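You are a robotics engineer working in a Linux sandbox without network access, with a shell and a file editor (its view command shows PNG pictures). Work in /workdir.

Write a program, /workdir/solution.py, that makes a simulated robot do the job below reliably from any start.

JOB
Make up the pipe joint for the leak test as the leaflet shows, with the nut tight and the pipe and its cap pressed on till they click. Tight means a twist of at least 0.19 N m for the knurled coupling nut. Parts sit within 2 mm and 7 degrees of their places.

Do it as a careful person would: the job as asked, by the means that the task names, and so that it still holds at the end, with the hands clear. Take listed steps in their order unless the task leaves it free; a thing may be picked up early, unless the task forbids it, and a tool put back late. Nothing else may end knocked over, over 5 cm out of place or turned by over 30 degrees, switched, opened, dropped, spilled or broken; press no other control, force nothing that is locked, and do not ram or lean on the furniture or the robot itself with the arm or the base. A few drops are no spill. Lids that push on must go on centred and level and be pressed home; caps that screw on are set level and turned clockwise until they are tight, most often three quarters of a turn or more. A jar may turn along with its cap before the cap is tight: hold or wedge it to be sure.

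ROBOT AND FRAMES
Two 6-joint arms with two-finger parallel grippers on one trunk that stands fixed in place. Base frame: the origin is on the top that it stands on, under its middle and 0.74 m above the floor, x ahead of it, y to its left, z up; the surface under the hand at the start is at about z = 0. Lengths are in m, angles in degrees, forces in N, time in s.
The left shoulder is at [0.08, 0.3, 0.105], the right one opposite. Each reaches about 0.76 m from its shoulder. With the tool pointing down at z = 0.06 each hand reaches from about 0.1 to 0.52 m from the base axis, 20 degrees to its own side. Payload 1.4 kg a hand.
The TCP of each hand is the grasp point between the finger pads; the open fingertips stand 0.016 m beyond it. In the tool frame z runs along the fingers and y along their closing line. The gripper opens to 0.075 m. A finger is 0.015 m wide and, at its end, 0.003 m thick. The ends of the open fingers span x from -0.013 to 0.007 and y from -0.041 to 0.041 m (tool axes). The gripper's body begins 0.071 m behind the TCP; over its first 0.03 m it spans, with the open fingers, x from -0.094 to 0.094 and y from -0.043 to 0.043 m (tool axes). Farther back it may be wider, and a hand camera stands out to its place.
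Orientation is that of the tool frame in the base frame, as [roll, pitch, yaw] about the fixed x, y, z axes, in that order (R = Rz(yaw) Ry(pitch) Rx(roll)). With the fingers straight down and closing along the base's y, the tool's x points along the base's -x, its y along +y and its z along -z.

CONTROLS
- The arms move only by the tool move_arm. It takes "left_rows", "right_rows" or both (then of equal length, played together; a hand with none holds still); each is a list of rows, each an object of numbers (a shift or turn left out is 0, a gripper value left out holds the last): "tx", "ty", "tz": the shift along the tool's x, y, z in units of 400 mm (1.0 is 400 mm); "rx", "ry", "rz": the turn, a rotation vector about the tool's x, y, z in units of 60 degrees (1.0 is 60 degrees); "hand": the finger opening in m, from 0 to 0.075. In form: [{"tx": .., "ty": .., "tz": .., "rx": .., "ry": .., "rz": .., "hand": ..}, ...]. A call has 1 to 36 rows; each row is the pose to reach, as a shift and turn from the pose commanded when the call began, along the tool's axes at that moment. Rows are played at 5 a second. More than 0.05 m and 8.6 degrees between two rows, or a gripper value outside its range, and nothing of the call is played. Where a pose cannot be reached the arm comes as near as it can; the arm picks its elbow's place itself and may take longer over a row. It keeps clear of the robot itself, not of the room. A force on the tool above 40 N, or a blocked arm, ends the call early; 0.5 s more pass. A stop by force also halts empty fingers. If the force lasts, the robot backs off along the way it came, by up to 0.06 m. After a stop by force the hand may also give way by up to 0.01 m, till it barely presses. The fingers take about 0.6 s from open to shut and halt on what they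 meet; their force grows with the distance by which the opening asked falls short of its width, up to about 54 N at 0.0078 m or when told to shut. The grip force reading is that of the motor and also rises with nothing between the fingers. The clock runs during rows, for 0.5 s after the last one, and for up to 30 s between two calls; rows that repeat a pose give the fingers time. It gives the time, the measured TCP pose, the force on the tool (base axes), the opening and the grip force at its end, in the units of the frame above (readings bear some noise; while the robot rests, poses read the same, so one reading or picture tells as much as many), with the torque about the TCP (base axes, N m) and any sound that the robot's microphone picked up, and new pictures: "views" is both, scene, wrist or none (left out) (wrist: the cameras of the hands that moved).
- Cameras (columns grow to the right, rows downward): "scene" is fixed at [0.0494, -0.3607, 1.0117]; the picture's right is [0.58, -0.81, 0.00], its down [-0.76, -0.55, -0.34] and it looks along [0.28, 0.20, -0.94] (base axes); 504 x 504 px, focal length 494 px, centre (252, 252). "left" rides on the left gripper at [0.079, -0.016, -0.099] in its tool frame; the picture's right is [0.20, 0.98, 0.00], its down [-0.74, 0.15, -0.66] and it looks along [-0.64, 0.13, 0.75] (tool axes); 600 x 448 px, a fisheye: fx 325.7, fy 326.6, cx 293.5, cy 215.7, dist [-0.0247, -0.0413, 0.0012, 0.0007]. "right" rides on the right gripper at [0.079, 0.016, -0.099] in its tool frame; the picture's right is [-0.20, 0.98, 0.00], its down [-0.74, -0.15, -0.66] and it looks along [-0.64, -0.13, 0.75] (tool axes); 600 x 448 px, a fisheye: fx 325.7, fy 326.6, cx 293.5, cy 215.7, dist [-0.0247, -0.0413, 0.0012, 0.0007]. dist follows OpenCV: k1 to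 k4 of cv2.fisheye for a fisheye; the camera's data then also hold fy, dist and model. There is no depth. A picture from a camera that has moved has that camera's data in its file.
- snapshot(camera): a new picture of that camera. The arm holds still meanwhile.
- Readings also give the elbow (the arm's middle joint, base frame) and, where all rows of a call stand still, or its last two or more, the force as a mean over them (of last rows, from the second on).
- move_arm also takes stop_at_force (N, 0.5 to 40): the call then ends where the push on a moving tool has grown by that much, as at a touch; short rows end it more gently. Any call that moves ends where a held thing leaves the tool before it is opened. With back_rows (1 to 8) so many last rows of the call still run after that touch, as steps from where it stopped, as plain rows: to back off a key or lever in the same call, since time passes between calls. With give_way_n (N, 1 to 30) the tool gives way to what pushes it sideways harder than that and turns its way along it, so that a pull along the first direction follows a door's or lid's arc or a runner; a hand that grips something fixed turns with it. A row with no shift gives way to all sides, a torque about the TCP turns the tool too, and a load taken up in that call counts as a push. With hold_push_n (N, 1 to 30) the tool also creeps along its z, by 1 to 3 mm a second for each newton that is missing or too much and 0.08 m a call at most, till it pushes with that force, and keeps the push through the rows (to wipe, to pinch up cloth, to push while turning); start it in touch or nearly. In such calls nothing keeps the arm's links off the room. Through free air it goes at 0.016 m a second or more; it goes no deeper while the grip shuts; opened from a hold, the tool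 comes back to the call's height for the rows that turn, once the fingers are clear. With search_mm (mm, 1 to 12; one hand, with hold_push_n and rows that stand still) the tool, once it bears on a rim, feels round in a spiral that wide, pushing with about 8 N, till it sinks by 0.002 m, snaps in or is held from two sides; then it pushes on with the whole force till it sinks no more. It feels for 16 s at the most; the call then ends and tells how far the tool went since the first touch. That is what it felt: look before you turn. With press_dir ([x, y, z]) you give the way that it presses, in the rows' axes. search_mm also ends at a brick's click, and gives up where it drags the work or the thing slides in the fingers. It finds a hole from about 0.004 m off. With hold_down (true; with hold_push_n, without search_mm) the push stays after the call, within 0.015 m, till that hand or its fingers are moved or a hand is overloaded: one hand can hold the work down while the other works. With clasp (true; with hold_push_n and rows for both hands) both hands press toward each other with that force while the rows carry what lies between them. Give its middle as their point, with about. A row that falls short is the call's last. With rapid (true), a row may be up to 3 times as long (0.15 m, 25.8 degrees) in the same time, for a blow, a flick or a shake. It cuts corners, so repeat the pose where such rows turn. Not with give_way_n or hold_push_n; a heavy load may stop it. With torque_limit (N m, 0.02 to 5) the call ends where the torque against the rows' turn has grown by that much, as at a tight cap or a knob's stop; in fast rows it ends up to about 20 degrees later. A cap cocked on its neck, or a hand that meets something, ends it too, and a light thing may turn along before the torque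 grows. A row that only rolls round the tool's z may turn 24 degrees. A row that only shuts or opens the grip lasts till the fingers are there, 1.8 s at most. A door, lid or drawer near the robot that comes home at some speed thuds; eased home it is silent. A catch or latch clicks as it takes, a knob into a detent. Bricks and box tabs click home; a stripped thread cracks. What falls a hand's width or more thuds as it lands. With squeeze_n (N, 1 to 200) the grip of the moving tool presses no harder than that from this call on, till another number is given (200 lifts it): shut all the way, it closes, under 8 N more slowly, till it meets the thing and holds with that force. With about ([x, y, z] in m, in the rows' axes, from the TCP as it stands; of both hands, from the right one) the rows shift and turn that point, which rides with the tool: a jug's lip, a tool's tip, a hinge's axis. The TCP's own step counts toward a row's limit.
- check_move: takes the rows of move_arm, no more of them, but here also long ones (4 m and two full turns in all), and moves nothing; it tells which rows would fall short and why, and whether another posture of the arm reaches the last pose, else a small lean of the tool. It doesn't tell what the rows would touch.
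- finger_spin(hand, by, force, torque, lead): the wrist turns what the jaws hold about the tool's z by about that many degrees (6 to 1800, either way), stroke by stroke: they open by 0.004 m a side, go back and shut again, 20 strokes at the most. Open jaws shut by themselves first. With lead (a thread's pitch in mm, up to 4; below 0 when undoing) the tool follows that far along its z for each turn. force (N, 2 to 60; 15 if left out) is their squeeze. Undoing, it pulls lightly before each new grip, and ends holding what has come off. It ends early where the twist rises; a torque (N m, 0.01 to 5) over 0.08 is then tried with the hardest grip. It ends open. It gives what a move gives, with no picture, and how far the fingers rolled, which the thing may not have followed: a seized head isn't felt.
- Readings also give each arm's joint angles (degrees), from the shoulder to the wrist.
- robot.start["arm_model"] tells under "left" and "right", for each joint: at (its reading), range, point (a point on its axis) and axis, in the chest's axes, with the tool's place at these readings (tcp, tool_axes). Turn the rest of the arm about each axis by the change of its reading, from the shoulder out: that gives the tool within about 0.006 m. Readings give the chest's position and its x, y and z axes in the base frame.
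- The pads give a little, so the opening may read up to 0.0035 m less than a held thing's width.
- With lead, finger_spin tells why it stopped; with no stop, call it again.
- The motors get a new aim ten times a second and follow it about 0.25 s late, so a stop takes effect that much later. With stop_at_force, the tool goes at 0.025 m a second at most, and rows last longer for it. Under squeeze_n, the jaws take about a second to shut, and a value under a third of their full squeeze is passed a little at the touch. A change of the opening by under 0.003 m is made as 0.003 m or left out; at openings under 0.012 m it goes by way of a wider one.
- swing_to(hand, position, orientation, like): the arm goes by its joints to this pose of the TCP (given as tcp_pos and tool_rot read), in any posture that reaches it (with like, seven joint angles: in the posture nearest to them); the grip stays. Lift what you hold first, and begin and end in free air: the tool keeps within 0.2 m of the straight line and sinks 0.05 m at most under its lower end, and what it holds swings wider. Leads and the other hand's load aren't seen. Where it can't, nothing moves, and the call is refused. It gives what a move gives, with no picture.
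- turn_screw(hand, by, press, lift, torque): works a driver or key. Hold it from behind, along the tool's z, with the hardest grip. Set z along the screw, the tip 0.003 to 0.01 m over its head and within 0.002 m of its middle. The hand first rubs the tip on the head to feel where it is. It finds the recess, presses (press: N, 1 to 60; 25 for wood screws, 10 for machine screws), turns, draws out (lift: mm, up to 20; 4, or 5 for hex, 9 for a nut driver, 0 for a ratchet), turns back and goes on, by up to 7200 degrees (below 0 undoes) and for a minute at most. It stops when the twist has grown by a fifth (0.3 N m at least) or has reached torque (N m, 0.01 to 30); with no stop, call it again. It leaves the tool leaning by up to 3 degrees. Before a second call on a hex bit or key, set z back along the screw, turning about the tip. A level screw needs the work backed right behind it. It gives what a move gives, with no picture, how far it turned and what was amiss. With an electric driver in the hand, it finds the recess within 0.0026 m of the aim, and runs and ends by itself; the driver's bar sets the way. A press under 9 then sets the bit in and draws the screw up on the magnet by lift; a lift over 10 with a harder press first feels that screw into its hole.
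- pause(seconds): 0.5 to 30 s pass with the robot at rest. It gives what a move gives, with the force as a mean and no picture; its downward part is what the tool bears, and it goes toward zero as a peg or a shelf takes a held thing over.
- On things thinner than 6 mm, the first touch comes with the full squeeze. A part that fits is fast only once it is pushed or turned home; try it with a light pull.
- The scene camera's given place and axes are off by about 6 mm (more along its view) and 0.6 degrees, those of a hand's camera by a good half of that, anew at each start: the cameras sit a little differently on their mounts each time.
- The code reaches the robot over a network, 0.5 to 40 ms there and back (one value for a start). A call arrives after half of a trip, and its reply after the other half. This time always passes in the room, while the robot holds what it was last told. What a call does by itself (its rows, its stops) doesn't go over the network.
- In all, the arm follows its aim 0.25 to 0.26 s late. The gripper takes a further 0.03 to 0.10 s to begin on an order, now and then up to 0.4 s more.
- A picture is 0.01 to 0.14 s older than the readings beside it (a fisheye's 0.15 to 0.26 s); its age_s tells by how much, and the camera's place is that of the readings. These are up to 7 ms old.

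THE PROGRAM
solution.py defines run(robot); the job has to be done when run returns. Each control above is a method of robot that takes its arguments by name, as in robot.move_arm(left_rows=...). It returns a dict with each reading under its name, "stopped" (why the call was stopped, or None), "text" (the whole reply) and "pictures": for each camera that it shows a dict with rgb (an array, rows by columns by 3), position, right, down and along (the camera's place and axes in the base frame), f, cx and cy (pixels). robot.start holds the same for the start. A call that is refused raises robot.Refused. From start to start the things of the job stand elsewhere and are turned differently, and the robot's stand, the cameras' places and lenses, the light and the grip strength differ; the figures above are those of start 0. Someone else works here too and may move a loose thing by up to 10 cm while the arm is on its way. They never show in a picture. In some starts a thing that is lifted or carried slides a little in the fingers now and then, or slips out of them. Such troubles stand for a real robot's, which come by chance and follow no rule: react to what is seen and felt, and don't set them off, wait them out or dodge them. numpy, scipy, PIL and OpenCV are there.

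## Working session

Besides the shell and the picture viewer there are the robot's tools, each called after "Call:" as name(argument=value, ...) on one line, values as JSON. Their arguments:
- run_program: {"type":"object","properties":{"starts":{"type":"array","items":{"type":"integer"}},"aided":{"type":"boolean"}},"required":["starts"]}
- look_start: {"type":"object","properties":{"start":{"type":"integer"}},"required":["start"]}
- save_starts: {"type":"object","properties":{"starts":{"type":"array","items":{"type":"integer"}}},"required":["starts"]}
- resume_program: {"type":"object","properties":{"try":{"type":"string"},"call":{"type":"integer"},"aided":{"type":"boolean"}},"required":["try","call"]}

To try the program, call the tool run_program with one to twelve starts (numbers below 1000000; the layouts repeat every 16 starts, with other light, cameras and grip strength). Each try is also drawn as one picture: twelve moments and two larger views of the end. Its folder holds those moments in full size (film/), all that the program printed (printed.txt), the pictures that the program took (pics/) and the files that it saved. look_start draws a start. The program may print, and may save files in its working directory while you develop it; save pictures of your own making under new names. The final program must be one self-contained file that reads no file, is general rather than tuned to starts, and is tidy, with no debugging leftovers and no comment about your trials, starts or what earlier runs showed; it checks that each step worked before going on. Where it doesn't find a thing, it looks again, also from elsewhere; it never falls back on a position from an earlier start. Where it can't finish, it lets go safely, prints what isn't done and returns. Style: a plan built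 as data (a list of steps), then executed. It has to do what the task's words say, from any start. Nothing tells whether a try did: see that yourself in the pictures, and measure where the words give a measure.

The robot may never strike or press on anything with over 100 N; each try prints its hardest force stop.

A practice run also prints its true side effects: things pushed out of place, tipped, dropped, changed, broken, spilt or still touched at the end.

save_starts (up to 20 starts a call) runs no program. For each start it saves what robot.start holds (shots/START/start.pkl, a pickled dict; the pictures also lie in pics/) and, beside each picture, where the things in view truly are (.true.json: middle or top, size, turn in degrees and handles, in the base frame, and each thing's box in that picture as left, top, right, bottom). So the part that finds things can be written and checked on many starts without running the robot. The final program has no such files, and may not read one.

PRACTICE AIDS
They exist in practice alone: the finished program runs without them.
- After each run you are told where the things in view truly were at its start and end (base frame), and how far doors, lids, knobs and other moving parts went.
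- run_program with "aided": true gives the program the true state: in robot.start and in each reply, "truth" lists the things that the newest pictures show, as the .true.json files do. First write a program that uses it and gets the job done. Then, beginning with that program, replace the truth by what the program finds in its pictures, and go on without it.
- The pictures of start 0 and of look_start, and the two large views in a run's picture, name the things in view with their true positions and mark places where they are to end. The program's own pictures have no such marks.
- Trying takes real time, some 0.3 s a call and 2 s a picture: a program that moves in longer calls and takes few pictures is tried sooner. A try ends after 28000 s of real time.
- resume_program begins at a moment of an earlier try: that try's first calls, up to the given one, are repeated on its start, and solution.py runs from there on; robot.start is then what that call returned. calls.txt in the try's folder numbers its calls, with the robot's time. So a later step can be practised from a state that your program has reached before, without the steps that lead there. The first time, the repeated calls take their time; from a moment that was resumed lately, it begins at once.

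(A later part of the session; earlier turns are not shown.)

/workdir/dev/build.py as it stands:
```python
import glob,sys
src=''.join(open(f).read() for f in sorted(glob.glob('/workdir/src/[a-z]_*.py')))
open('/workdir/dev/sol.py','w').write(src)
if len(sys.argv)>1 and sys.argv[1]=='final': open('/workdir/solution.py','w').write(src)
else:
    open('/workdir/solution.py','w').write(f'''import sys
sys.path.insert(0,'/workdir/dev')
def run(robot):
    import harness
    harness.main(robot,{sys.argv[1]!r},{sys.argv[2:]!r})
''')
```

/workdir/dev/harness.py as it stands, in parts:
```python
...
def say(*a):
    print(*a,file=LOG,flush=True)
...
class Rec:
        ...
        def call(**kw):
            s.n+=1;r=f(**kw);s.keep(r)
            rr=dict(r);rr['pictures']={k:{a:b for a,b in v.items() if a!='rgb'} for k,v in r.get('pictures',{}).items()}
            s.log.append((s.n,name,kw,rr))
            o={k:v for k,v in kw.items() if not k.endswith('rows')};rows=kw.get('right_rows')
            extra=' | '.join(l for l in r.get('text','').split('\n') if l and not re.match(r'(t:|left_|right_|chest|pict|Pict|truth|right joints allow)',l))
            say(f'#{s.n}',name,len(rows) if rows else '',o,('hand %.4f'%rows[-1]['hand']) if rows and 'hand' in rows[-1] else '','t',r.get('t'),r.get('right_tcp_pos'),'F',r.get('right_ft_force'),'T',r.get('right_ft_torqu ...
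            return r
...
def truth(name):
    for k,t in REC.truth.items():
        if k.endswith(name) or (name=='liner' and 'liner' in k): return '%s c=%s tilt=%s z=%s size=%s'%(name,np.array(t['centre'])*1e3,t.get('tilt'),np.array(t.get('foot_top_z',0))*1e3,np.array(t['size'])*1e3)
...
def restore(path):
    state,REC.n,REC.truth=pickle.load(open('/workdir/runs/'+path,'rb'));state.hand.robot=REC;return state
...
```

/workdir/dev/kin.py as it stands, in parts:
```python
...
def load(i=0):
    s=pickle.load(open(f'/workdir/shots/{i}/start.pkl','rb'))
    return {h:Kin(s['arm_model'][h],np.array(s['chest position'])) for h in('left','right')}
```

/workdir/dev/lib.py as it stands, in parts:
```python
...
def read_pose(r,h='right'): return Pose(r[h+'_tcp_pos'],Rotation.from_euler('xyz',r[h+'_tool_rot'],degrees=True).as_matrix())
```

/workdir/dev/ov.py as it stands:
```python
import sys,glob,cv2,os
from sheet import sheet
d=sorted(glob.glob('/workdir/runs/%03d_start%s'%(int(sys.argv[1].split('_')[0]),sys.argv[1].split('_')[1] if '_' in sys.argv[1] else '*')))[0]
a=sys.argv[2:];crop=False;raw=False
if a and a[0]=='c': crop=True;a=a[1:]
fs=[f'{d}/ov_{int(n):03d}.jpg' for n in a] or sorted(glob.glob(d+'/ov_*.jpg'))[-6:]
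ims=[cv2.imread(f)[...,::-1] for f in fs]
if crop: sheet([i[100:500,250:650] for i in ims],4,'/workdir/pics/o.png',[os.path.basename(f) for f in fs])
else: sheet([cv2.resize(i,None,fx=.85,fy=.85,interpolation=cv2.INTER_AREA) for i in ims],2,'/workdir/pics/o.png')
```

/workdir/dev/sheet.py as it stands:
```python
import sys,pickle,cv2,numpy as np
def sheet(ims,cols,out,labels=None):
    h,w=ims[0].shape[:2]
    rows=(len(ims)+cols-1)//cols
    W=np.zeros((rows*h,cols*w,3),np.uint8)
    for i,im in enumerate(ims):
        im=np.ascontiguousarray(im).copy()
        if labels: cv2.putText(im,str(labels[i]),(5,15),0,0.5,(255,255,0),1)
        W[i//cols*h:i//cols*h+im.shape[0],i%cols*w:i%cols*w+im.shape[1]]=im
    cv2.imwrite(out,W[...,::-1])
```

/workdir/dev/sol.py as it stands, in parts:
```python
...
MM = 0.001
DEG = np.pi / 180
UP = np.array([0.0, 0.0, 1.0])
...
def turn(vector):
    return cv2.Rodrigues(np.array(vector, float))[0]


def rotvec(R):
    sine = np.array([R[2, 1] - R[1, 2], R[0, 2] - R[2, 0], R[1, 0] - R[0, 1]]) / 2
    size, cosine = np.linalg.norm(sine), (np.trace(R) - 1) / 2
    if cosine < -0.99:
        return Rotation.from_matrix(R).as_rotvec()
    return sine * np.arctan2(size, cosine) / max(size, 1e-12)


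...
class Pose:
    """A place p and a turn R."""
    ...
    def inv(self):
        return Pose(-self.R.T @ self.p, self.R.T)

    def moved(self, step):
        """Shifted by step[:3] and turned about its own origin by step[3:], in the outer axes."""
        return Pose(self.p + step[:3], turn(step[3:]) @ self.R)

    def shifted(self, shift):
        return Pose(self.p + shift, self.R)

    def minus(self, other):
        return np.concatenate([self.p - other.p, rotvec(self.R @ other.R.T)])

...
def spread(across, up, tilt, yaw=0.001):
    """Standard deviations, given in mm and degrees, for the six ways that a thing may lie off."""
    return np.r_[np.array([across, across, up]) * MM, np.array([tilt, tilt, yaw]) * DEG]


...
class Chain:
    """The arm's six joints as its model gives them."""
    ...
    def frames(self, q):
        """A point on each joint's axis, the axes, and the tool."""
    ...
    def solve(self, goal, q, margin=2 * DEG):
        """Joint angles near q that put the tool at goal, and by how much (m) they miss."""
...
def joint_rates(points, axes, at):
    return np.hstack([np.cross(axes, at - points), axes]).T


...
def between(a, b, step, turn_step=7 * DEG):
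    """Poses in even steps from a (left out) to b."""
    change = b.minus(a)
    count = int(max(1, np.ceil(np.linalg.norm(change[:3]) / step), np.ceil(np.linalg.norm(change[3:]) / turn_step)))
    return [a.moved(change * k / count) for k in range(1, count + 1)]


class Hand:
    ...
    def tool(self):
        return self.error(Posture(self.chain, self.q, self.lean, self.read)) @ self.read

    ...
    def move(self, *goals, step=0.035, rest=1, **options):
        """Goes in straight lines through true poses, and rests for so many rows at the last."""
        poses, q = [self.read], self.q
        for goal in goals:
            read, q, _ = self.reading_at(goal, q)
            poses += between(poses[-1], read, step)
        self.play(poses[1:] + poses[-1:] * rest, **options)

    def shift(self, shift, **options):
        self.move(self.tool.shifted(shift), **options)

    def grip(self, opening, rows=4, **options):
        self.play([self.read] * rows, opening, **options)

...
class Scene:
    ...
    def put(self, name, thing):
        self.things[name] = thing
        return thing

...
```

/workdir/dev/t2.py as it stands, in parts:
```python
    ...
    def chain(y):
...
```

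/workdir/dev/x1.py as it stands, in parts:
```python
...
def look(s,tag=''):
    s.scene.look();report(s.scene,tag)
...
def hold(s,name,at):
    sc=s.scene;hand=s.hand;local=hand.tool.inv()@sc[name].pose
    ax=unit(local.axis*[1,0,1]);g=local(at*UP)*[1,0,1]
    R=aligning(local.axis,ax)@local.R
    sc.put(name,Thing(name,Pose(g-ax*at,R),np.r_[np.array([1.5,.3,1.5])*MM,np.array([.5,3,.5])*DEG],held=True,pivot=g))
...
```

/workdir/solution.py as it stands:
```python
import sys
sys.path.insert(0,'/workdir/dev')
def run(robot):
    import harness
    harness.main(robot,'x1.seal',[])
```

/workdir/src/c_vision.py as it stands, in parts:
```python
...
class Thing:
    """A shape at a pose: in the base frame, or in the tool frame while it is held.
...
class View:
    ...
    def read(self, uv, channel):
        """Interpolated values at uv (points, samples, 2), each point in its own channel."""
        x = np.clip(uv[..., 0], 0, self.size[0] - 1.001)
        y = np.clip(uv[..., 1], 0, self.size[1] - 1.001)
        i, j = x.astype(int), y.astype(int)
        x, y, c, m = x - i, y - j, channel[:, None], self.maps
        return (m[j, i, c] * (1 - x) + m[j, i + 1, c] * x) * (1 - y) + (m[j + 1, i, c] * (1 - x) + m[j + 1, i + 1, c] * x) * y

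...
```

```bash
cd /workdir/runs; d=$(ls | tail -1); echo $d; sed 's/ring board:[^ ]* //; s/coupling board:[^ ]* //; s/ nut:[^ ]*//; s/ cap:[^ ]*//; s/ liner:[^ ]*//' $d/log.txt
```

```text
008_start0
#40 move_arm 14 {'views': 'wrist'}  t 79.5 [0.3549, 0.0388, 0.0705] F [0.6, 1.3, 0.9] T [-0.06, -0.01, -0.02] o 0.0745 0.1 
   look  slack [ 0.25 -0.16 -0.01 -0.04 -0.01 -0.04] seal:0.79/118 grip ring:1.00/47
#41 move_arm 5 {'views': 'wrist'}  t 81.3 [0.3454, 0.038, 0.0331] F [-0.1, 0.2, 1.1] T [-0.01, 0.01, 0.0] o 0.0745 0.1 
   look  slack [-0.06 -0.15  0.18 -0.08  0.05 -0.01] seal:0.81/135
   err [ 1.69  1.25 -0.27  0.16 -0.13 -0.05]
#42 move_arm 2 {'views': 'wrist'}  t 82.5 [0.3452, 0.0377, 0.0286] F [-0.9, -1.7, 0.1] T [0.01, 0.0, 0.01] o 0.0745 0.1 
   look  slack [-0.23 -0.19  0.29 -0.1   0.02 -0.02] seal:0.80/135
   err [ 2.2   1.82  3.98  0.64 -0.48 -0.02]
#43 move_arm 2 {'views': 'wrist'}  t 83.8 [0.3481, 0.041, 0.0305] F [-0.1, 1.2, 0.1] T [-0.03, 0.03, -0.02] o 0.0745 0.1 
   look  slack [-0.1   0.13 -0.05 -0.08  0.04 -0.  ] seal:0.82/141
   err [-0.34 -2.04  2.59 -0.23 -0.02 -0.08]
#44 move_arm 2 {'views': 'wrist'}  t 85.0 [0.3482, 0.0406, 0.0341] F [1.4, 0.8, -0.4] T [0.01, -0.01, 0.03] o 0.0745 0.1 
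   look  slack [-0.25  0.47  0.18 -0.04  0.01  0.02] seal:0.84/141
   err [-0.24 -2.12 -0.96 -0.49  0.32 -0.07]
#45 move_arm 2 {'views': 'wrist'}  t 86.2 [0.3474, 0.0389, 0.0336] F [1.1, 0.7, -0.5] T [0.03, 0.01, 0.0] o 0.0745 0.1 
== checkpoint seal_around call 45
#46 move_arm 4 {'views': 'wrist'} hand 0.0400 t 87.7 [0.3476, 0.0385, 0.0335] F [1.0, 1.2, 0.3] T [0.01, 0.04, -0.01] o 0.0395 0.1 
   look  slack [-0.26  0.27  0.05  0.03  0.02  0.04] seal:0.76/110 grip ring:1.00/11
#47 move_arm 4 {'views': 'wrist'} hand 0.0360 t 89.3 [0.3474, 0.0387, 0.0335] F [0.5, 1.2, 0.5] T [0.03, 0.01, -0.02] o 0.0357 0.0 
seal c=[350.  40.  23.] tilt=0 z=[20. 25.] size=[34. 34.  5.]
   look  slack [-0.47  0.3   0.06 -0.02 -0.01  0.04] seal:0.75/89 grip ring:0.93/14
#48 move_arm 4 {'views': 'wrist'} hand 0.0330 t 91.0 [0.3474, 0.0385, 0.0335] F [0.3, 1.5, 0.7] T [-0.02, 0.01, -0.02] o 0.0331 1.6 
seal c=[350.  40.  23.] tilt=0 z=[20. 25.] size=[34. 34.  5.]
   look  slack [-0.48  0.39  0.06 -0.01 -0.    0.05] seal:0.74/76 grip ring:0.88/15
#49 move_arm 4 {'views': 'wrist'} hand 0.0300 t 92.8 [0.3472, 0.0386, 0.0335] F [0.3, 1.4, 0.8] T [0.03, 0.0, 0.0] o 0.0323 12.9 
seal c=[350.  40.  23.] tilt=0 z=[20. 25.] size=[34. 34.  5.]
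   look  slack [-0.01  0.16 -0.02  0.03  0.01  0.05] seal:0.68/65 grip ring:0.88/15
== checkpoint seal_grip call 49
#50 move_arm 7 {'views': 'wrist'}  t 94.6 [0.3469, 0.0366, 0.0458] F [0.2, -0.5, -0.3] T [0.01, -0.03, -0.02] o 0.03 0.1 stopped in row 4 (right hand): the held thing left the tool; the commanded pose is now the measured one
   look lifted slack [-0.15  0.32  0.25  0.05  0.01  0.08] seal:0.56/89 grip ring:1.00/38
seal c=[349.  39.  23.] tilt=0 z=[20. 25.] size=[34. 34.  5.] [363.75  42.15  25.25] [-0.35 -0.   -0.94]
#51 move_arm 12 {'views': 'wrist'}  t 97.8 [0.3613, -0.1997, 0.1987] F [1.3, 0.4, 1.9] T [-0.05, 0.01, 0.03] o 0.03 0.1 
   look  slack [ 0.12 -0.12  0.71 -0.02 -0.02  0.01] stand:0.71/101 seal:0.06/10 grip ring:1.00/54 pipe:0.96/120
#52 move_arm 2 {'views': 'wrist'}  t 99.0 [0.3643, -0.203, 0.1812] F [4.0, 2.1, 3.3] T [-0.06, 0.09, -0.05] o 0.03 0.1 
   look  slack [ 0.17  0.39  0.29 -0.1   0.11 -0.02] stand:0.73/110 seal:0.07/11 grip ring:1.00/56 pipe:0.97/114
   err [ 0.99  0.16 -0.12  0.34 -0.68  0.24]
#53 move_arm 2 {'views': 'wrist'}  t 100.3 [0.366, -0.204, 0.18] F [2.8, 1.9, 3.0] T [-0.07, 0.04, -0.05] o 0.03 0.0 
   look  slack [ 0.27 -0.31  0.67 -0.09  0.02 -0.02] stand:0.73/109 seal:0.05/9 grip ring:1.00/56 pipe:0.98/116
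   err [-0.93  2.11  0.64 -0.02  0.12  0.19]
#54 move_arm 2 {'views': 'wrist'}  t 101.5 [0.3658, -0.2033, 0.1799] F [1.6, 0.7, 0.8] T [-0.04, 0.01, 0.01] o 0.03 0.1 
   look  slack [-0.03 -0.25  0.01  0.02 -0.   -0.02] stand:0.69/104 seal:0.10/16 grip ring:1.00/56 pipe:0.97/115
   err [-0.68  1.93  1.46 -0.06  0.15  0.15]
#55 move_arm 2 {'views': 'wrist'}  t 102.7 [0.365, -0.2018, 0.182] F [-1.7, -0.6, -0.7] T [0.0, -0.03, 0.0] o 0.03 0.1 
   look  slack [-0.15 -0.09  0.19  0.04  0.01 -0.02] stand:0.69/103 seal:0.03/5 grip ring:1.00/55 pipe:0.98/119
   err [-0.12  1.25 -0.86 -0.08  0.16  0.04]
#56 move_arm 2 {'views': 'wrist'}  t 104.0 [0.3645, -0.2001, 0.1823] F [0.5, -0.2, 0.3] T [-0.01, 0.02, 0.01] o 0.03 0.1 
seal c=[349.  39.  23.] tilt=0 z=[20. 25.] size=[34. 34.  5.] pipe c=[ 367. -200.  100.] tilt=0 z=[ 40. 160.] size=[ 25.  25. 120.]
== checkpoint seal_over call 56
#57 move_arm 4 {'views': 'wrist'}  t 105.4 [0.3646, -0.2005, 0.1757] F [0.5, 0.0, 2.1] T [0.0, 0.01, 0.04] o 0.03 0.1 
   look 0.12 slack [-0.03  0.05  0.13  0.07 -0.03  0.01] stand:0.74/113 grip ring:1.00/57 pipe:0.97/115
    [ -0.34   0.17 120.54] seal c=[349.  39.  23.] tilt=0 z=[20. 25.] size=[34. 34.  5.]
#58 move_arm 4 {'views': 'wrist'}  t 107.0 [0.3652, -0.2, 0.1683] F [1.1, 0.7, 0.2] T [0.0, 0.01, 0.03] o 0.03 0.1 
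   look 0.114 slack [-0.04  0.17  0.18  0.04  0.01  0.03] stand:0.73/117 seal:0.09/10 grip ring:1.00/57 pipe:0.93/109
    [  0.27   0.85 113.12] seal c=[349.  39.  23.] tilt=0 z=[20. 25.] size=[34. 34.  5.]
#59 move_arm 4 {'views': 'wrist'}  t 108.7 [0.3653, -0.2005, 0.1606] F [1.5, 0.1, 0.5] T [0.05, 0.02, -0.02] o 0.03 0.0 
   look 0.106 slack [-0.18  0.59  0.05  0.09 -0.01  0.05] stand:0.72/119 seal:0.19/20 grip ring:1.00/57 pipe:0.92/103
    [  0.27   0.81 105.26] seal c=[349.  39.  23.] tilt=0 z=[20. 25.] size=[34. 34.  5.]
#60 move_arm 7 {'views': 'wrist'}  t 110.9 [0.365, -0.201, 0.1452] F [1.5, 0.6, -0.2] T [-0.01, 0.03, -0.02] o 0.03 0.0 
   look 0.09 slack [ 0.07  0.44  0.27  0.07 -0.08  0.12] stand:0.68/121 seal:0.10/10 grip ring:1.00/58 pipe:0.84/83
    [ 0.33  0.18 90.03] seal c=[349.  39.  23.] tilt=0 z=[20. 25.] size=[34. 34.  5.]
== checkpoint seal_end call 60
```

```bash
cd /workdir/dev; python ov.py 8 c 41 44 46 47 48 49 50 54; ls ../runs/008_start0 ../runs/008_start0/film ../runs/008_start0/pics | head -80
```

```text
../runs/008_start0:
calls.txt
cp_seal_around.pkl
cp_seal_end.pkl
cp_seal_grip.pkl
cp_seal_over.pkl
film
film.png
log.pkl
log.txt
ov_040.jpg
ov_041.jpg
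ov_042.jpg
ov_043.jpg
ov_044.jpg
ov_046.jpg
ov_047.jpg
ov_048.jpg
ov_049.jpg
ov_050.jpg
ov_051.jpg
ov_052.jpg
ov_053.jpg
ov_054.jpg
ov_055.jpg
ov_057.jpg
ov_058.jpg
ov_059.jpg
ov_060.jpg
pics
printed.txt
solution.py

../runs/008_start0/film:
00_53s.png
01_59s.png
02_64s.png
03_69s.png
04_75s.png
05_81s.png
06_88s.png
07_93s.png
08_98s.png
09_104s.png
10_111s.png
11_111s.png

../runs/008_start0/pics:
054_right.json
054_right.png
055_right.json
055_right.png
056_right.json
056_right.png
058_right.json
058_right.png
059_right.json
059_right.png
060_right.json
060_right.png
061_right.json
061_right.png
062_right.json
062_right.png
064_right.json
064_right.png
065_right.json
065_right.png
066_right.json
066_right.png
068_right.json
068_right.png
069_right.json
069_right.png
071_right.json
071_right.png
072_right.json
072_right.png
073_right.json
073_right.png
```

View /workdir/pics/o.png

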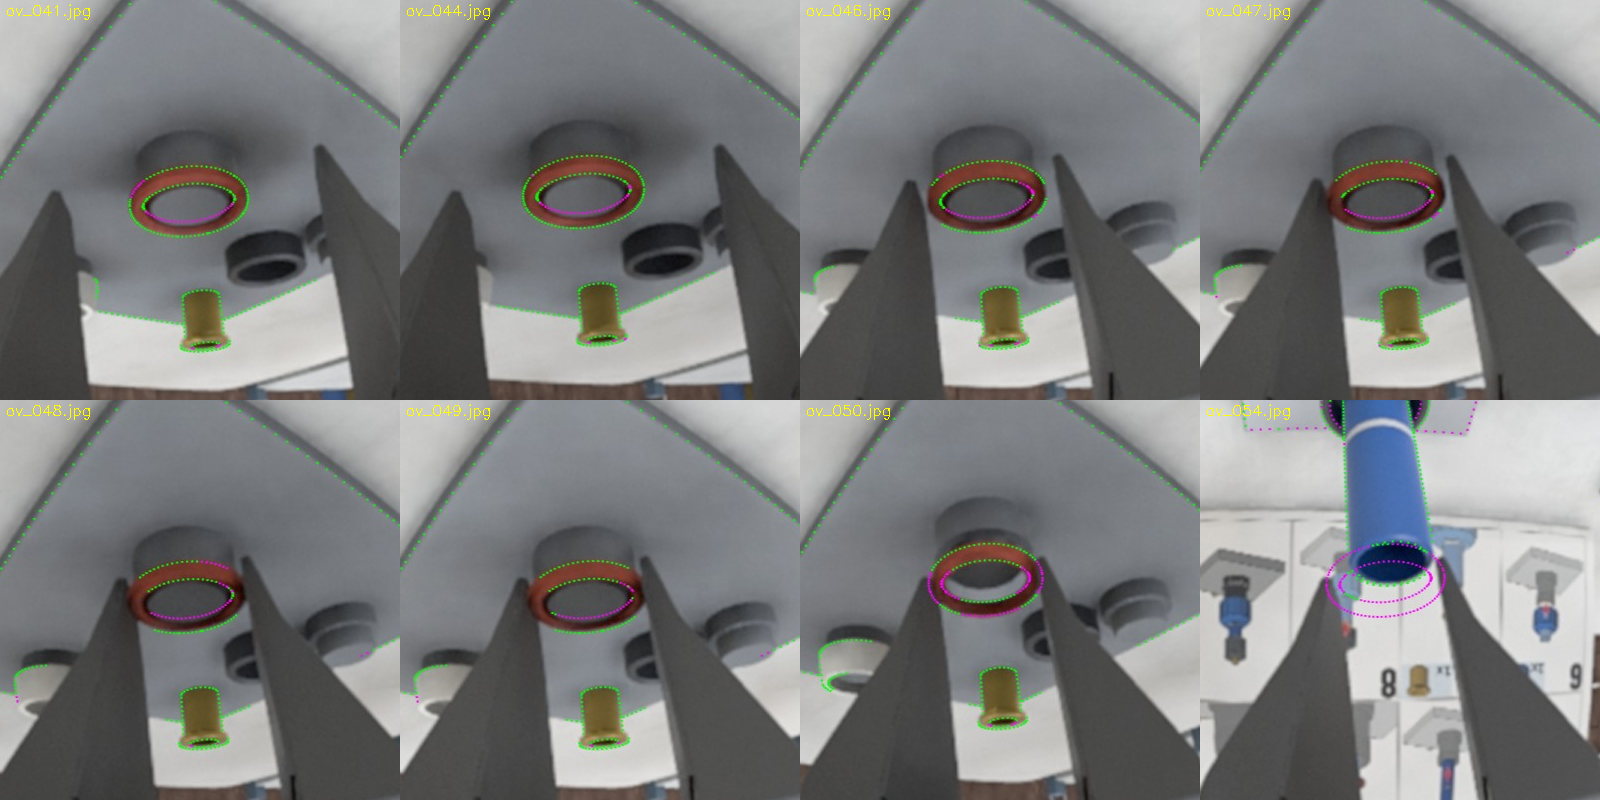

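```bash
cd /workdir; cat >> dev/x1.py <<'E'
def seal2(robot):
    s=restore('008_start0/cp_seal_around.pkl');hand,sc=s.hand,s.scene
    G=hand.tool.shifted(-0.0015*UP);old=sc['seal']
    for sq in (2,4,8,16):
        hand.move(G,opening=0.042,views='wrist');look(s)
        hand.grip(0,squeeze_n=sq,rows=10,views='wrist');hold(s,'seal',0.003);look(s,'sq %d'%sq)
        hand.shift(0.02*UP,step=0.004,views='wrist');look(s,'lifted');say(truth('seal'))
        hand.call('pause',seconds=3);look(s,'lifted');say(truth('seal'))
        hand.move(G,step=0.004);hand.grip(0.042,views='wrist');say(truth('seal'));sc.put('seal',Thing('seal',old.pose,spread(2,1,1)))
E
cat > dev/lg.sh <<'E'
cd /workdir/runs; d=${1:-$(ls | tail -1)}; echo $d; sed 's/ring board:[^ ]* //; s/coupling board:[^ ]* //; s/'"'"'views'"'"': '"'"'wrist'"'"'//; s/move_arm/mv/; s/size=[^]]*]//g' $d/log.txt
E
python dev/build.py x1.seal2
```

```text
(no output)
```

Call:
resume_program(try="008_start0", call=45, aided=true)

```text
start 0: the program ran to its end; ended at 143 s after 28 calls; force stops 0; side effects: none; picture: runs/009_start0/film.png
truly, at the start (base frame, m): fitting stand middle [0.38, -0.2, 0.043], turned -90.0 degrees; rubber seal middle [0.35, 0.04, 0.023], turned -90.0 degrees; thrust ring middle [0.382, 0.107, 0.014], turned 161.0 degrees; grip ring middle [0.44, 0.04, 0.023], turned -90.0 degrees; pipe liner middle [0.44, 0.12, 0.022], turned -90.0 degrees; marked pipe middle [0.434, -0.521, 0.068], turned -91.0 degrees; knurled coupling nut middle [0.346, -0.444, 0.029], turned -91.0 degrees; push-on cap middle [0.436, -0.44, 0.031], turned -91.0 degrees; coupling board middle [0.385, -0.48, 0.014], turned -91.0 degrees; pipe joint leaflet middle [0.62, -0.204, 0.133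], turned -92.0 degrees; ring board middle [0.395, 0.08, 0.012], turned -90.0 degrees
truly, at the end (base frame, m): fitting stand middle [0.38, -0.2, 0.043], turned -90.0 degrees; rubber seal middle [0.283, -0.021, 0.003], turned 89.0 degrees; thrust ring middle [0.377, 0.1, 0.017], turned 160.0 degrees; grip ring middle [0.435, 0.034, 0.024], turned -91.0 degrees; pipe liner middle [0.435, 0.113, 0.023], turned -90.0 degrees; marked pipe middle [0.367, -0.2, 0.1], turned -45.0 degrees; knurled coupling nut middle [0.346, -0.444, 0.029], turned -91.0 degrees; push-on cap middle [0.436, -0.44, 0.031], turned -91.0 degrees; ring board middle [0.389, 0.073, 0.015], turned -90.0 degrees; pipe joint leaflet middle [0.62, -0.204, 0.133], turned -92.0 degrees
```

```bash
cd /workdir/dev; bash lg.sh | grep -v look
```

```text
009_start0
#46 mv 2 {} hand 0.0420 t 87.4 [0.3469, 0.0376, 0.0318] F [0.9, 2.1, 0.2] T [-0.04, -0.01, -0.01] o 0.0414 0.1 
#47 mv 10 {'squeeze_n': 2, } hand 0.0000 t 90.9 [0.3466, 0.0376, 0.032] F [0.7, -0.6, -0.5] T [0.03, -0.01, 0.01] o 0.0327 6.0 
#48 mv 7 {}  t 93.6 [0.3463, 0.0384, 0.054] F [0.6, -0.1, 0.1] T [-0.01, -0.01, -0.01] o 0.0091 0.1 stopped in row 7 (right hand): the held thing left the tool; the commanded pose is now the measured one
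seal c=[346.  43.  22.] tilt=158 z=[11. 34.] 
#49 pause  {'seconds': 3}  t 97.4 [0.3469, 0.038, 0.0535] F [-0.7, 0.4, 0.2] T [0.03, -0.01, -0.01] o 0.0 41.5 
#50 snapshot  {'camera': 'right'}  t None None F None T None o None None taken
seal c=[346.  43.  22.] tilt=158 z=[11. 33.] 
#51 mv 7 {}  t 99.6 [0.3478, 0.0386, 0.0433] F [1.8, 1.9, 7.4] T [-0.07, 0.08, 0.01] o 0.0 41.4 
#52 mv 4 {} hand 0.0420 t 101.6 [0.3483, 0.0391, 0.0443] F [-0.3, -1.1, 0.2] T [0.01, 0.0, -0.01] o 0.0414 0.1 
seal c=[350.  39.  23.] tilt=180 z=[20. 25.] 
#53 mv 2 {} hand 0.0420 t 102.5 [0.347, 0.0402, 0.0276] F [3.1, 3.0, 4.7] T [-0.03, 0.11, 0.02] o 0.0414 0.1 
#54 mv 10 {'squeeze_n': 4, } hand 0.0000 t 105.9 [0.3472, 0.0406, 0.0274] F [1.7, 0.9, 3.1] T [-0.05, 0.07, 0.0] o 0.0331 3.8 
#55 mv 7 {}  t 108.2 [0.3453, 0.0361, 0.0353] F [1.9, 3.4, 0.5] T [-0.06, -0.02, -0.03] o 0.0312 27.3 
seal c=[347.  37.  25.] tilt=173 z=[19. 31.] 
#56 pause  {'seconds': 3}  t 112.0 [0.3458, 0.0389, 0.0397] F [0.3, 0.3, -0.1] T [0.0, 0.08, 0.0] o 0.0232 6.7 
#57 snapshot  {'camera': 'right'}  t None None F None T None o None None taken
seal c=[303.   4.   9.] tilt=155 z=[-3. 21.] 
#58 mv 3 {}  t 113.4 [0.3459, 0.0384, 0.0393] F [0.2, 0.8, 3.9] T [-0.08, 0.06, -0.03] o 0.0232 7.0 
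#59 mv 4 {} hand 0.0420 t 115.3 [0.346, 0.0381, 0.0395] F [1.4, -0.1, 0.3] T [0.03, 0.0, -0.02] o 0.0422 0.1 
seal c=[303.   4.   9.] tilt=154 z=[-4. 21.] 
#60 mv 2 {} hand 0.0420 t 116.3 [0.3462, 0.0399, 0.0284] F [0.0, 0.3, 0.1] T [-0.02, 0.04, 0.02] o 0.0422 0.1 
#61 mv 10 {'squeeze_n': 8, } hand 0.0000 t 119.9 [0.3468, 0.0405, 0.0274] F [-0.6, -1.0, -0.3] T [0.05, -0.03, 0.03] o 0.0296 6.5 
#62 mv 7 {}  t 122.1 [0.3448, 0.0359, 0.0379] F [2.2, 3.2, -2.3] T [-0.03, 0.03, -0.05] o 0.0296 6.1 
seal c=[297.  -2.  15.] tilt=114 z=[-7. 38.] 
#63 pause  {'seconds': 3}  t 125.9 [0.3441, 0.0366, 0.0379] F [-0.9, -0.8, -1.9] T [-0.01, -0.04, 0.0] o 0.0296 6.6 
#64 snapshot  {'camera': 'right'}  t None None F None T None o None None taken
seal c=[300.  -2.  16.] tilt=108 z=[-7. 39.] 
#65 mv 3 {}  t 127.3 [0.3461, 0.0384, 0.0333] F [1.4, 1.2, -1.6] T [-0.06, 0.02, -0.05] o 0.0296 6.2 
#66 mv 4 {} hand 0.0420 t 128.8 [0.348, 0.0406, 0.0363] F [0.2, 0.9, -0.3] T [-0.01, 0.02, 0.03] o 0.0414 0.1 
seal c=[304.   1.  13.] tilt=130 z=[-6. 33.] 
#67 mv 2 {} hand 0.0420 t 129.8 [0.349, 0.041, 0.0366] F [-2.6, -4.0, -0.5] T [0.04, -0.02, 0.02] o 0.0414 0.1 
#68 mv 10 {'squeeze_n': 16, } hand 0.0000 t 133.4 [0.3496, 0.0416, 0.0372] F [-1.2, 0.9, 0.3] T [0.0, -0.03, -0.01] o 0.0293 14.6 
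#69 mv 6 {}  t 135.4 [0.3453, 0.0367, 0.0458] F [-0.8, 0.2, -3.2] T [0.04, -0.05, -0.02] o 0.0293 13.8 
seal c=[284. -21.   3.] tilt=3 z=[0. 7.] 
#70 pause  {'seconds': 3}  t 139.2 [0.3453, 0.0368, 0.046] F [-0.6, 0.5, -2.8] T [0.03, -0.06, 0.0] o 0.0293 14.1 
#71 snapshot  {'camera': 'right'}  t None None F None T None o None None taken
seal c=[283. -21.   3.] tilt=0 z=[0. 5.] 
#72 mv 5 {}  t 141.0 [0.3471, 0.0378, 0.0405] F [-0.8, 0.6, -2.1] T [-0.05, 0.02, -0.01] o 0.0293 14.4 
#73 mv 4 {} hand 0.0420 t 142.5 [0.3498, 0.0409, 0.0418] F [0.3, -0.1, -0.2] T [-0.02, 0.01, 0.03] o 0.0422 0.0 
seal c=[283. -21.   3.] tilt=0 z=[0. 5.] 
```

```bash
cd /workdir/dev; cat > raw.py <<'E'
import sys,glob,cv2,os,numpy as np
from sheet import sheet
# raw.py run box k files...
d=sorted(glob.glob('/workdir/runs/%03d_start%s'%(int(sys.argv[1].split('_')[0]),sys.argv[1].split('_')[1] if '_' in sys.argv[1] else '*')))[0]
x0,y0,x1,y1=map(int,sys.argv[2].split(','));k=float(sys.argv[3])
fs=sorted(glob.glob(d+'/pics/*_right.png'))
if sys.argv[4:]: fs=[fs[int(i)] for i in sys.argv[4:]]
ims=[cv2.resize((255*(cv2.imread(f)[y0:y1,x0:x1,::-1]/255.)**.7).astype(np.uint8),None,fx=k,fy=k,interpolation=cv2.INTER_CUBIC) for f in fs]
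sheet(ims,max(1,int(1650//ims[0].shape[1])),'/workdir/pics/o.png',[os.path.basename(f) for f in fs])
E
python raw.py 9 200,90,400,290 2 0 1 2 3 4 5 6 7 8 9 10 11
```

```text
(no output)
```

View /workdir/pics/o.png

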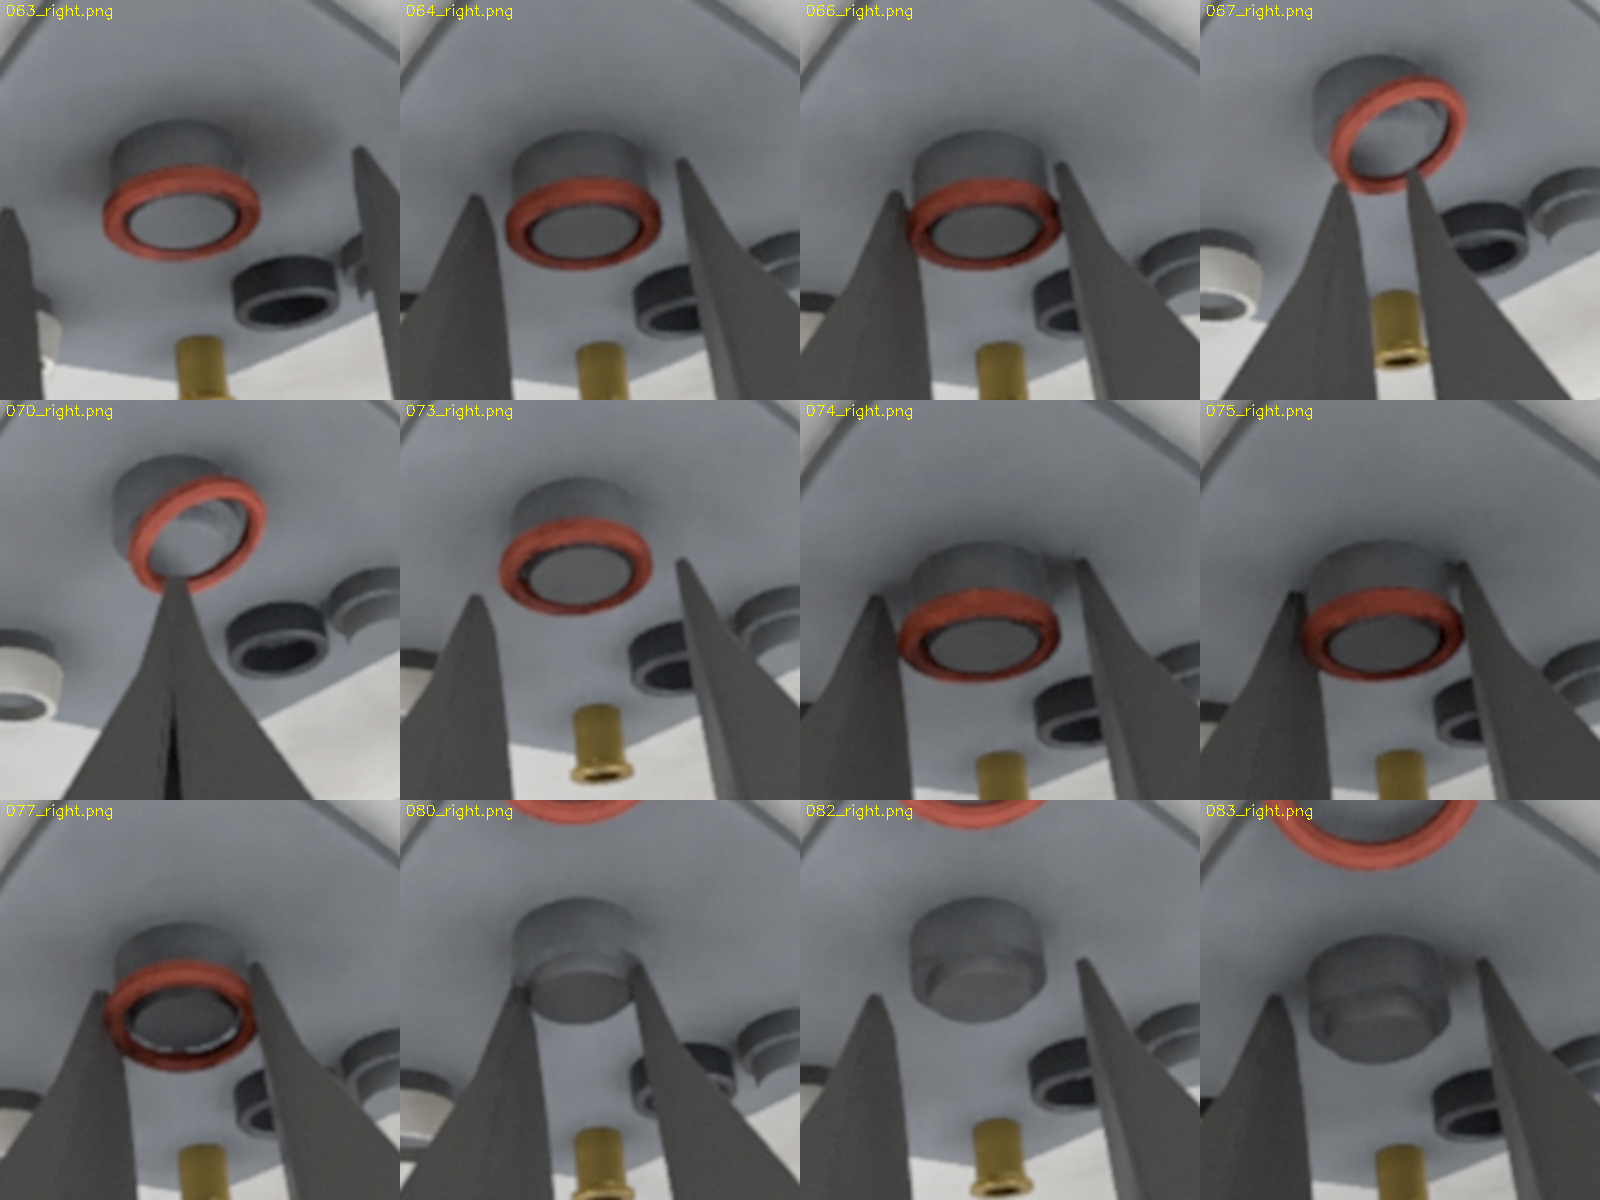

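```bash
cd /workdir/dev; cat > t5.py <<'E'
from lib import *
def calls(*runs):
    L=[];start=None
    for r,upto in runs:
        s,l=pickle.load(open(f'../runs/{r}/log.pkl','rb'));start=start or s
        L+=[x for x in l if x[0]<=upto]
    return start,L
def lags(s,L):
    C=Chain(s['arm_model']['right'],np.array(s['chest position']));cmd=read_pose(s);qp=np.radians(s['right_joint angles'])[JOINTS]
    for n,name,kw,r in L:
        if 'right_joint angles' not in r: continue
        M=read_pose(r);q=np.radians(r['right_joint angles'])[JOINTS]
        if name=='move_arm':
            row=kw['right_rows'][-1]
            cmd=cmd@Pose(np.array([row.get(k,0) for k in('tx','ty','tz')])*.4,turn(np.radians(60)*np.array([row.get(k,0) for k in('rx','ry','rz')])))
        if 'now the measured' in r['text']: cmd=M
        p,a,_=C.frames(q);e=np.linalg.solve(joint_rates(p,a,M.p),cmd.minus(M))/DEG
        yield n,len(kw.get('right_rows',[])),(q-qp)/DEG,e,r
        qp=q
if __name__=='__main__':
    s,L=calls(('006_start0',28),('007_start0',39),('008_start0',60))
    for n,k,dq,e,r in lags(s,L): print(n,k,'dq',dq.round(1),'lag',e,r['right_ft_force'])
E
python t5.py
```

```text
1 9 dq [ 17.2 -38.8  25.3   3.7   0.2   0.2] lag [-0.02  0.07  0.14  0.05 -0.04  0.02] [0.2, -0.8, 0.3]
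2 5 dq [  0.5  18.9  -9.  -10.1   0.   -0.4] lag [ 0.41  0.42 -0.21 -0.43  0.02  0.24] [-1.6, 0.2, -1.0]
3 4 dq [  0.9 -12.9  17.8 -23.    0.1  -0.4] lag [ 0.06 -0.51  0.62 -0.5  -0.06 -0.28] [1.2, 0.4, 1.4]
4 7 dq [ -2.7  11.6 -14.2  17.8  -9.2 -37.3] lag [ 0.01  0.19 -0.06 -0.1  -0.17 -0.11] [-3.9, -0.2, -2.5]
5 7 dq [ 33.9   5.9 -13.6   4.3   8.1  36.4] lag [ 0.16  0.36 -0.7   0.65  0.3   0.29] [-2.0, -1.7, -1.5]
6 3 dq [ 8.7  0.4  1.2 -1.3  0.5  1.2] lag [ 0.27  0.04  0.17 -0.06  0.17  0.16] [2.2, 1.2, 1.3]
7 14 dq [-86.6 -19.7  18.4   1.9   0.9  -2.2] lag [ 0.14  0.22  0.17 -0.42  0.02  0.13] [-0.8, 1.6, -2.1]
8 3 dq [ 7.9 -0.8  3.5 -3.2 -0.3  0.5] lag [ 0.25  0.06  0.08 -0.15 -0.12  0.13] [1.0, -1.0, 0.0]
9 7 dq [-10.2  27.5 -26.  -11.9  -0.2  -0.3] lag [-0.03  0.21 -0.17 -0.42  0.12  0.22] [-1.7, 1.4, -0.9]
10 5 dq [-0.6  4.9  3.8 -9.3 -0.1  0. ] lag [-0.04  0.17  0.31 -0.18  0.29  0.17] [-0.2, -0.7, 0.1]
11 2 dq [ 0.1  0.   1.  -0.1  0.4  0.1] lag [-0.11  0.06 -0.08  0.23  0.08 -0.08] [-0.1, -0.8, 0.1]
12 2 dq [ 0.   0.  -0.1  0.2 -0.1  0. ] lag [-0.14 -0.05 -0.43  0.39 -0.07 -0.29] [-1.4, 0.1, -1.1]
13 2 dq [ 0.1  0.  -0.5  0.3  0.1 -0.2] lag [-0.19 -0.16 -0.38  0.41 -0.25 -0.29] [-0.7, 0.7, -1.2]
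14 4 dq [ 0.   0.  -0.5  0.4  0.  -0.1] lag [-0.17 -0.22  0.25 -0.16 -0.21 -0.18] [-0.4, 0.2, -0.6]
16 8 dq [  0.1   1.  -12.7  11.6   0.    0. ] lag [-0.25  0.15 -0.24  0.16 -0.28 -0.16] [1.7, -1.8, 1.6]
17 14 dq [ 48.1 -23.5  16.8   7.3   0.3   1.6] lag [ 0.18  0.42 -0.59 -0.1  -0.1  -0.4 ] [-1.4, -0.8, -0.6]
18 2 dq [ 0.7 -0.1  4.2 -4.4 -0.1 -0.4] lag [ 0.07 -0.22  0.24 -0.34  0.07 -0.15] [0.4, 0.1, 1.4]
19 2 dq [-0.1 -0.6  1.1 -0.5  0.2 -0.1] lag [-0.04 -0.19 -0.08 -0.06 -0.03  0.2 ] [2.1, 1.3, 2.4]
20 2 dq [ 0.   0.1 -0.1  0.1  0.   0.3] lag [-0.25 -0.29 -0.28  0.07 -0.09  0.14] [-0.1, -0.3, -0.3]
21 2 dq [-0.2  0.  -0.4  0.2  0.   0. ] lag [-0.21 -0.26 -0.19  0.05 -0.11  0.21] [-0.4, 0.1, -2.2]
22 5 dq [ 0.  -0.6  3.2 -2.5  0.   0.1] lag [-0.29 -0.37  0.15 -0.29 -0.24  0.1 ] [0.7, 1.6, 1.3]
23 4 dq [ 0.  -0.3  2.4 -2.   0.   0. ] lag [-0.3  -0.44  0.3  -0.5  -0.35  0.04] [0.6, 0.1, 1.0]
24 3 dq [-0.1 -0.4  1.5 -1.6 -0.1  0. ] lag [-0.29 -0.32  0.39 -0.42 -0.36  0.01] [0.2, 0.2, 1.8]
25 3 dq [ 0.  -0.2  1.9 -1.6  0.   0. ] lag [-0.29 -0.15  0.16 -0.06 -0.45 -0.13] [0.8, 0.9, 0.1]
26 4 dq [-0.2 -0.1  2.2 -2.  -0.4 -0.1] lag [-0.1  -0.13  0.31 -0.03 -0.04 -0.11] [2.6, 1.6, 2.0]
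27 4 dq [ 0.2 -0.1  2.  -1.9  0.1  0.1] lag [ 0.06 -0.14  0.75 -0.25  0.33 -0.14] [0.8, -0.1, 2.2]
28 4 dq [ 0.1 -1.7  2.4 -2.7  0.2  0. ] lag [ 0.09  1.4   1.32 -0.16  0.42 -0.22] [-0.1, 0.2, 7.8]
29 4 dq [0.1 0.  0.  0.  0.1 0. ] lag [ 0.07  1.38  1.31 -0.13  0.36 -0.14] [-0.7, 0.8, 7.2]
30 6 dq [ 0.  -0.4  0.6 -0.8  0.  -0.1] lag [ 0.09  1.67  2.61 -1.12  0.37 -0.14] [-0.4, 0.3, 12.5]
31 6 dq [ 0.  -1.3  1.7 -1.8 -0.1  0. ] lag [ 0.13  2.74  2.85 -1.03  0.4  -0.12] [-2.9, -1.0, 15.2]
32 6 dq [ 0.  -0.6  1.2 -1.6  0.   0.1] lag [ 0.04  3.29  3.45 -1.18  0.37 -0.2 ] [-4.6, -2.2, 16.9]
33 6 dq [ 0.  -0.4  1.3 -1.4  0.   0. ] lag [ 0.05  3.52  4.15 -1.62  0.38 -0.2 ] [-5.7, -1.9, 20.2]
34 6 dq [ 0.  -0.9  1.2 -1.3  0.   0. ] lag [ 0.09  4.21  4.86 -2.01  0.41 -0.17] [-9.0, -3.2, 24.0]
35 6 dq [-0.1 -0.6  1.1 -1.   0.   0. ] lag [ 0.11  4.71  5.62 -2.77  0.43 -0.16] [-10.4, -2.2, 26.5]
36 6 dq [ 0.  -0.6  1.  -1.   0.   0. ] lag [ 0.13  5.13  6.61 -3.59  0.45 -0.15] [-12.2, -3.2, 30.2]
37 17 dq [ 0.1  5.2 -8.   8.4  0.   0. ] lag [-0.02  1.64  0.53  0.46  0.4  -0.2 ] [-2.9, -1.8, 4.7]
38 4 dq [ 0.   1.6  0.6  0.1  0.3 -0.3] lag [0.03 0.06 0.09 0.09 0.13 0.14] [-1.2, -1.0, -1.2]
39 3 dq [ -0.4  -2.5 -11.2  19.5  -0.6  -0.1] lag [ 0.15  0.13 -0.56  0.02 -0.09  0.47] [0.5, -0.8, -0.8]
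40 14 dq [ 30.9  32.5 -13.1 -23.6  -0.5   0.8] lag [ 0.29  0.13  0.48 -0.31 -0.03  0.1 ] [0.6, 1.3, 0.9]
41 5 dq [ 0.8  0.9  7.2 -7.1  0.   0.1] lag [ 0.24  0.39  0.07 -0.32 -0.07  0.09] [-0.1, 0.2, 1.1]
42 2 dq [ 0.   0.7 -0.1  0.   0.   0. ] lag [ 0.18 -0.02 -0.14 -0.51 -0.09  0.08] [-0.9, -1.7, 0.1]
43 2 dq [-0.1 -0.1 -0.2 -0.7 -0.2 -0.1] lag [ 0.17 -0.32 -0.21  0.05  0.04  0.03] [-0.1, 1.2, 0.1]
44 2 dq [ 0.  -0.5  0.1  0.   0.   0. ] lag [ 0.09 -0.11 -0.4   0.6   0.09 -0.03] [1.4, 0.8, -0.4]
45 2 dq [0.  0.  0.  0.4 0.2 0. ] lag [-0.05  0.08 -0.62  0.81 -0.07 -0.13] [1.1, 0.7, -0.5]
46 4 dq [-0.1  0.   0.   0.  -0.1  0. ] lag [ 0.04  0.11 -0.69  0.85  0.03 -0.14] [1.0, 1.2, 0.3]
47 4 dq [0.1 0.  0.  0.  0.1 0. ] lag [ 0.01  0.11 -0.68  0.84  0.05 -0.08] [0.5, 1.2, 0.5]
48 4 dq [ 0.   0.   0.   0.  -0.1  0. ] lag [ 0.03  0.14 -0.73  0.86  0.06 -0.06] [0.3, 1.5, 0.7]
49 4 dq [0.  0.  0.  0.  0.1 0. ] lag [-0.    0.15 -0.75  0.87  0.05 -0.09] [0.3, 1.4, 0.8]
50 7 dq [-0.1 -0.7 -2.   3.2 -0.1  0. ] lag [ 0. -0. -0.  0. -0. -0.] [0.2, -0.5, -0.3]
51 12 dq [-30.9 -25.5  -2.5  29.8   0.6  -0.3] lag [-0.42  0.02  0.06 -0.08 -0.08 -0.22] [1.3, 0.4, 1.9]
52 2 dq [-0.8 -1.5  5.9 -5.4 -0.1 -0.1] lag [-0.39 -0.18  0.39 -0.65 -0.18 -0.35] [4.0, 2.1, 3.3]
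53 2 dq [-0.4 -0.6  1.1 -1.3 -0.4 -0.4] lag [-0.1  -0.15  0.12 -0.35 -0.07 -0.26] [2.8, 1.9, 3.0]
54 2 dq [ 0.2  0.  -0.1  0.   0.1  0. ] lag [ 0.13 -0.07 -0.16 -0.04 -0.1  -0.03] [1.6, 0.7, 0.8]
55 2 dq [ 0.3  0.  -0.5  0.5  0.   0. ] lag [ 0.22  0.11 -0.23  0.02 -0.    0.19] [-1.7, -0.6, -0.7]
56 2 dq [0.2 0.  0.  0.  0.  0. ] lag [ 0.14  0.37 -0.28  0.09  0.06  0.26] [0.5, -0.2, 0.3]
57 4 dq [ 0.   0.1  1.4 -1.1  0.   0.1] lag [ 0.14  0.28 -0.04 -0.19  0.13  0.4 ] [0.5, 0.0, 2.1]
58 4 dq [ 0.  -0.1  1.7 -1.5  0.1  0.3] lag [ 0.11  0.04  0.03 -0.21  0.19  0.18] [1.1, 0.7, 0.2]
59 4 dq [ 0.  -0.3  2.1 -2.   0.   0. ] lag [ 0.1  -0.17  0.14 -0.23  0.18 -0.01] [1.5, 0.1, 0.5]
60 7 dq [ 0.  -0.4  4.  -3.4  0.1 -0.1] lag [ 0.09 -0.26  0.22 -0.32  0.21 -0.18] [1.5, 0.6, -0.2]
```

```bash
cd /workdir; cat >> dev/x1.py <<'E'
def rows_of(base,poses):
    rows=[]
    for pose in poses:
        l=base.inv()@pose;rows.append(dict(zip(("tx","ty","tz","rx","ry","rz"),np.r_[l.p/.4,rotvec(l.R)/(60*DEG)].tolist())))
    return rows
def settle_test(robot):
    s=restore('007_start0/cp_pipe_in.pkl');hand,sc=s.hand,s.scene
    import t5
    st,L=t5.calls(('006_start0',28),('007_start0',39))
    cmd=t5.read_pose(st)
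    for n,name,kw,r in L:
        if name=='move_arm':
            row=kw['right_rows'][-1];cmd=cmd@Pose(np.array([row.get(k,0) for k in('tx','ty','tz')])*.4,turn(np.radians(60)*np.array([row.get(k,0) for k in('rx','ry','rz')])))
    rng=np.random.default_rng(0);G0=hand.read.shifted([0.02,0.006,0.02])
    hand.call('move_arm',right_rows=rows_of(cmd,between(cmd,G0,.02)));cmd=G0
    def jd(G,dq):
        p,a,_=hand.chain.frames(hand.q);return G.moved(joint_rates(p,a,G.p)@(dq*DEG))
    sg=np.array([1,1,1,-1,1,1.]);b=np.array([.25,.3,.4,.4,.35,.3])
    def wob(G,A,n,per): return [G.moved(np.r_[0,0,0,G.R@(A*DEG*(1-k/n)*np.array([np.cos(k*2*np.pi/per),np.sin(k*2*np.pi/per),0]))]) for k in range(n)]
    strat={'plain':lambda G:[G],
     'alt8':lambda G:[jd(G,sg*b*4*(1-k/8)*(-1)**k) for k in range(8)],
     'alt16':lambda G:[jd(G,sg*b*4*(1-k/16)*(-1)**k) for k in range(16)],
     'slow16':lambda G:[jd(G,sg*b*3*(1-k/16)*(-1)**(k//2)) for k in range(16)],
     'wob12':lambda G:wob(G,2,12,4),'wob24':lambda G:wob(G,2,24,6),
     'above':lambda G:[G.shifted(UP*z*MM) for z in (10,10,8,6,4,2)],
     'alt30':lambda G:[jd(G,sg*b*3*(1-k/30)*(-1)**k) for k in range(30)],}
    for name,f in strat.items():
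        E=[]
        for i in range(8):
            G=G0.shifted(rng.uniform(-2.5,2.5,3)*MM)
            hand.call('move_arm',right_rows=rows_of(cmd,f(G)+[G,G]));cmd=G
            E.append(hand.read.minus(G)*U)
        E=np.array(E);say('RES',name,'mean',E.mean(0),'std',E.std(0))
E
python dev/build.py x1.settle_test
```

```text
(no output)
```

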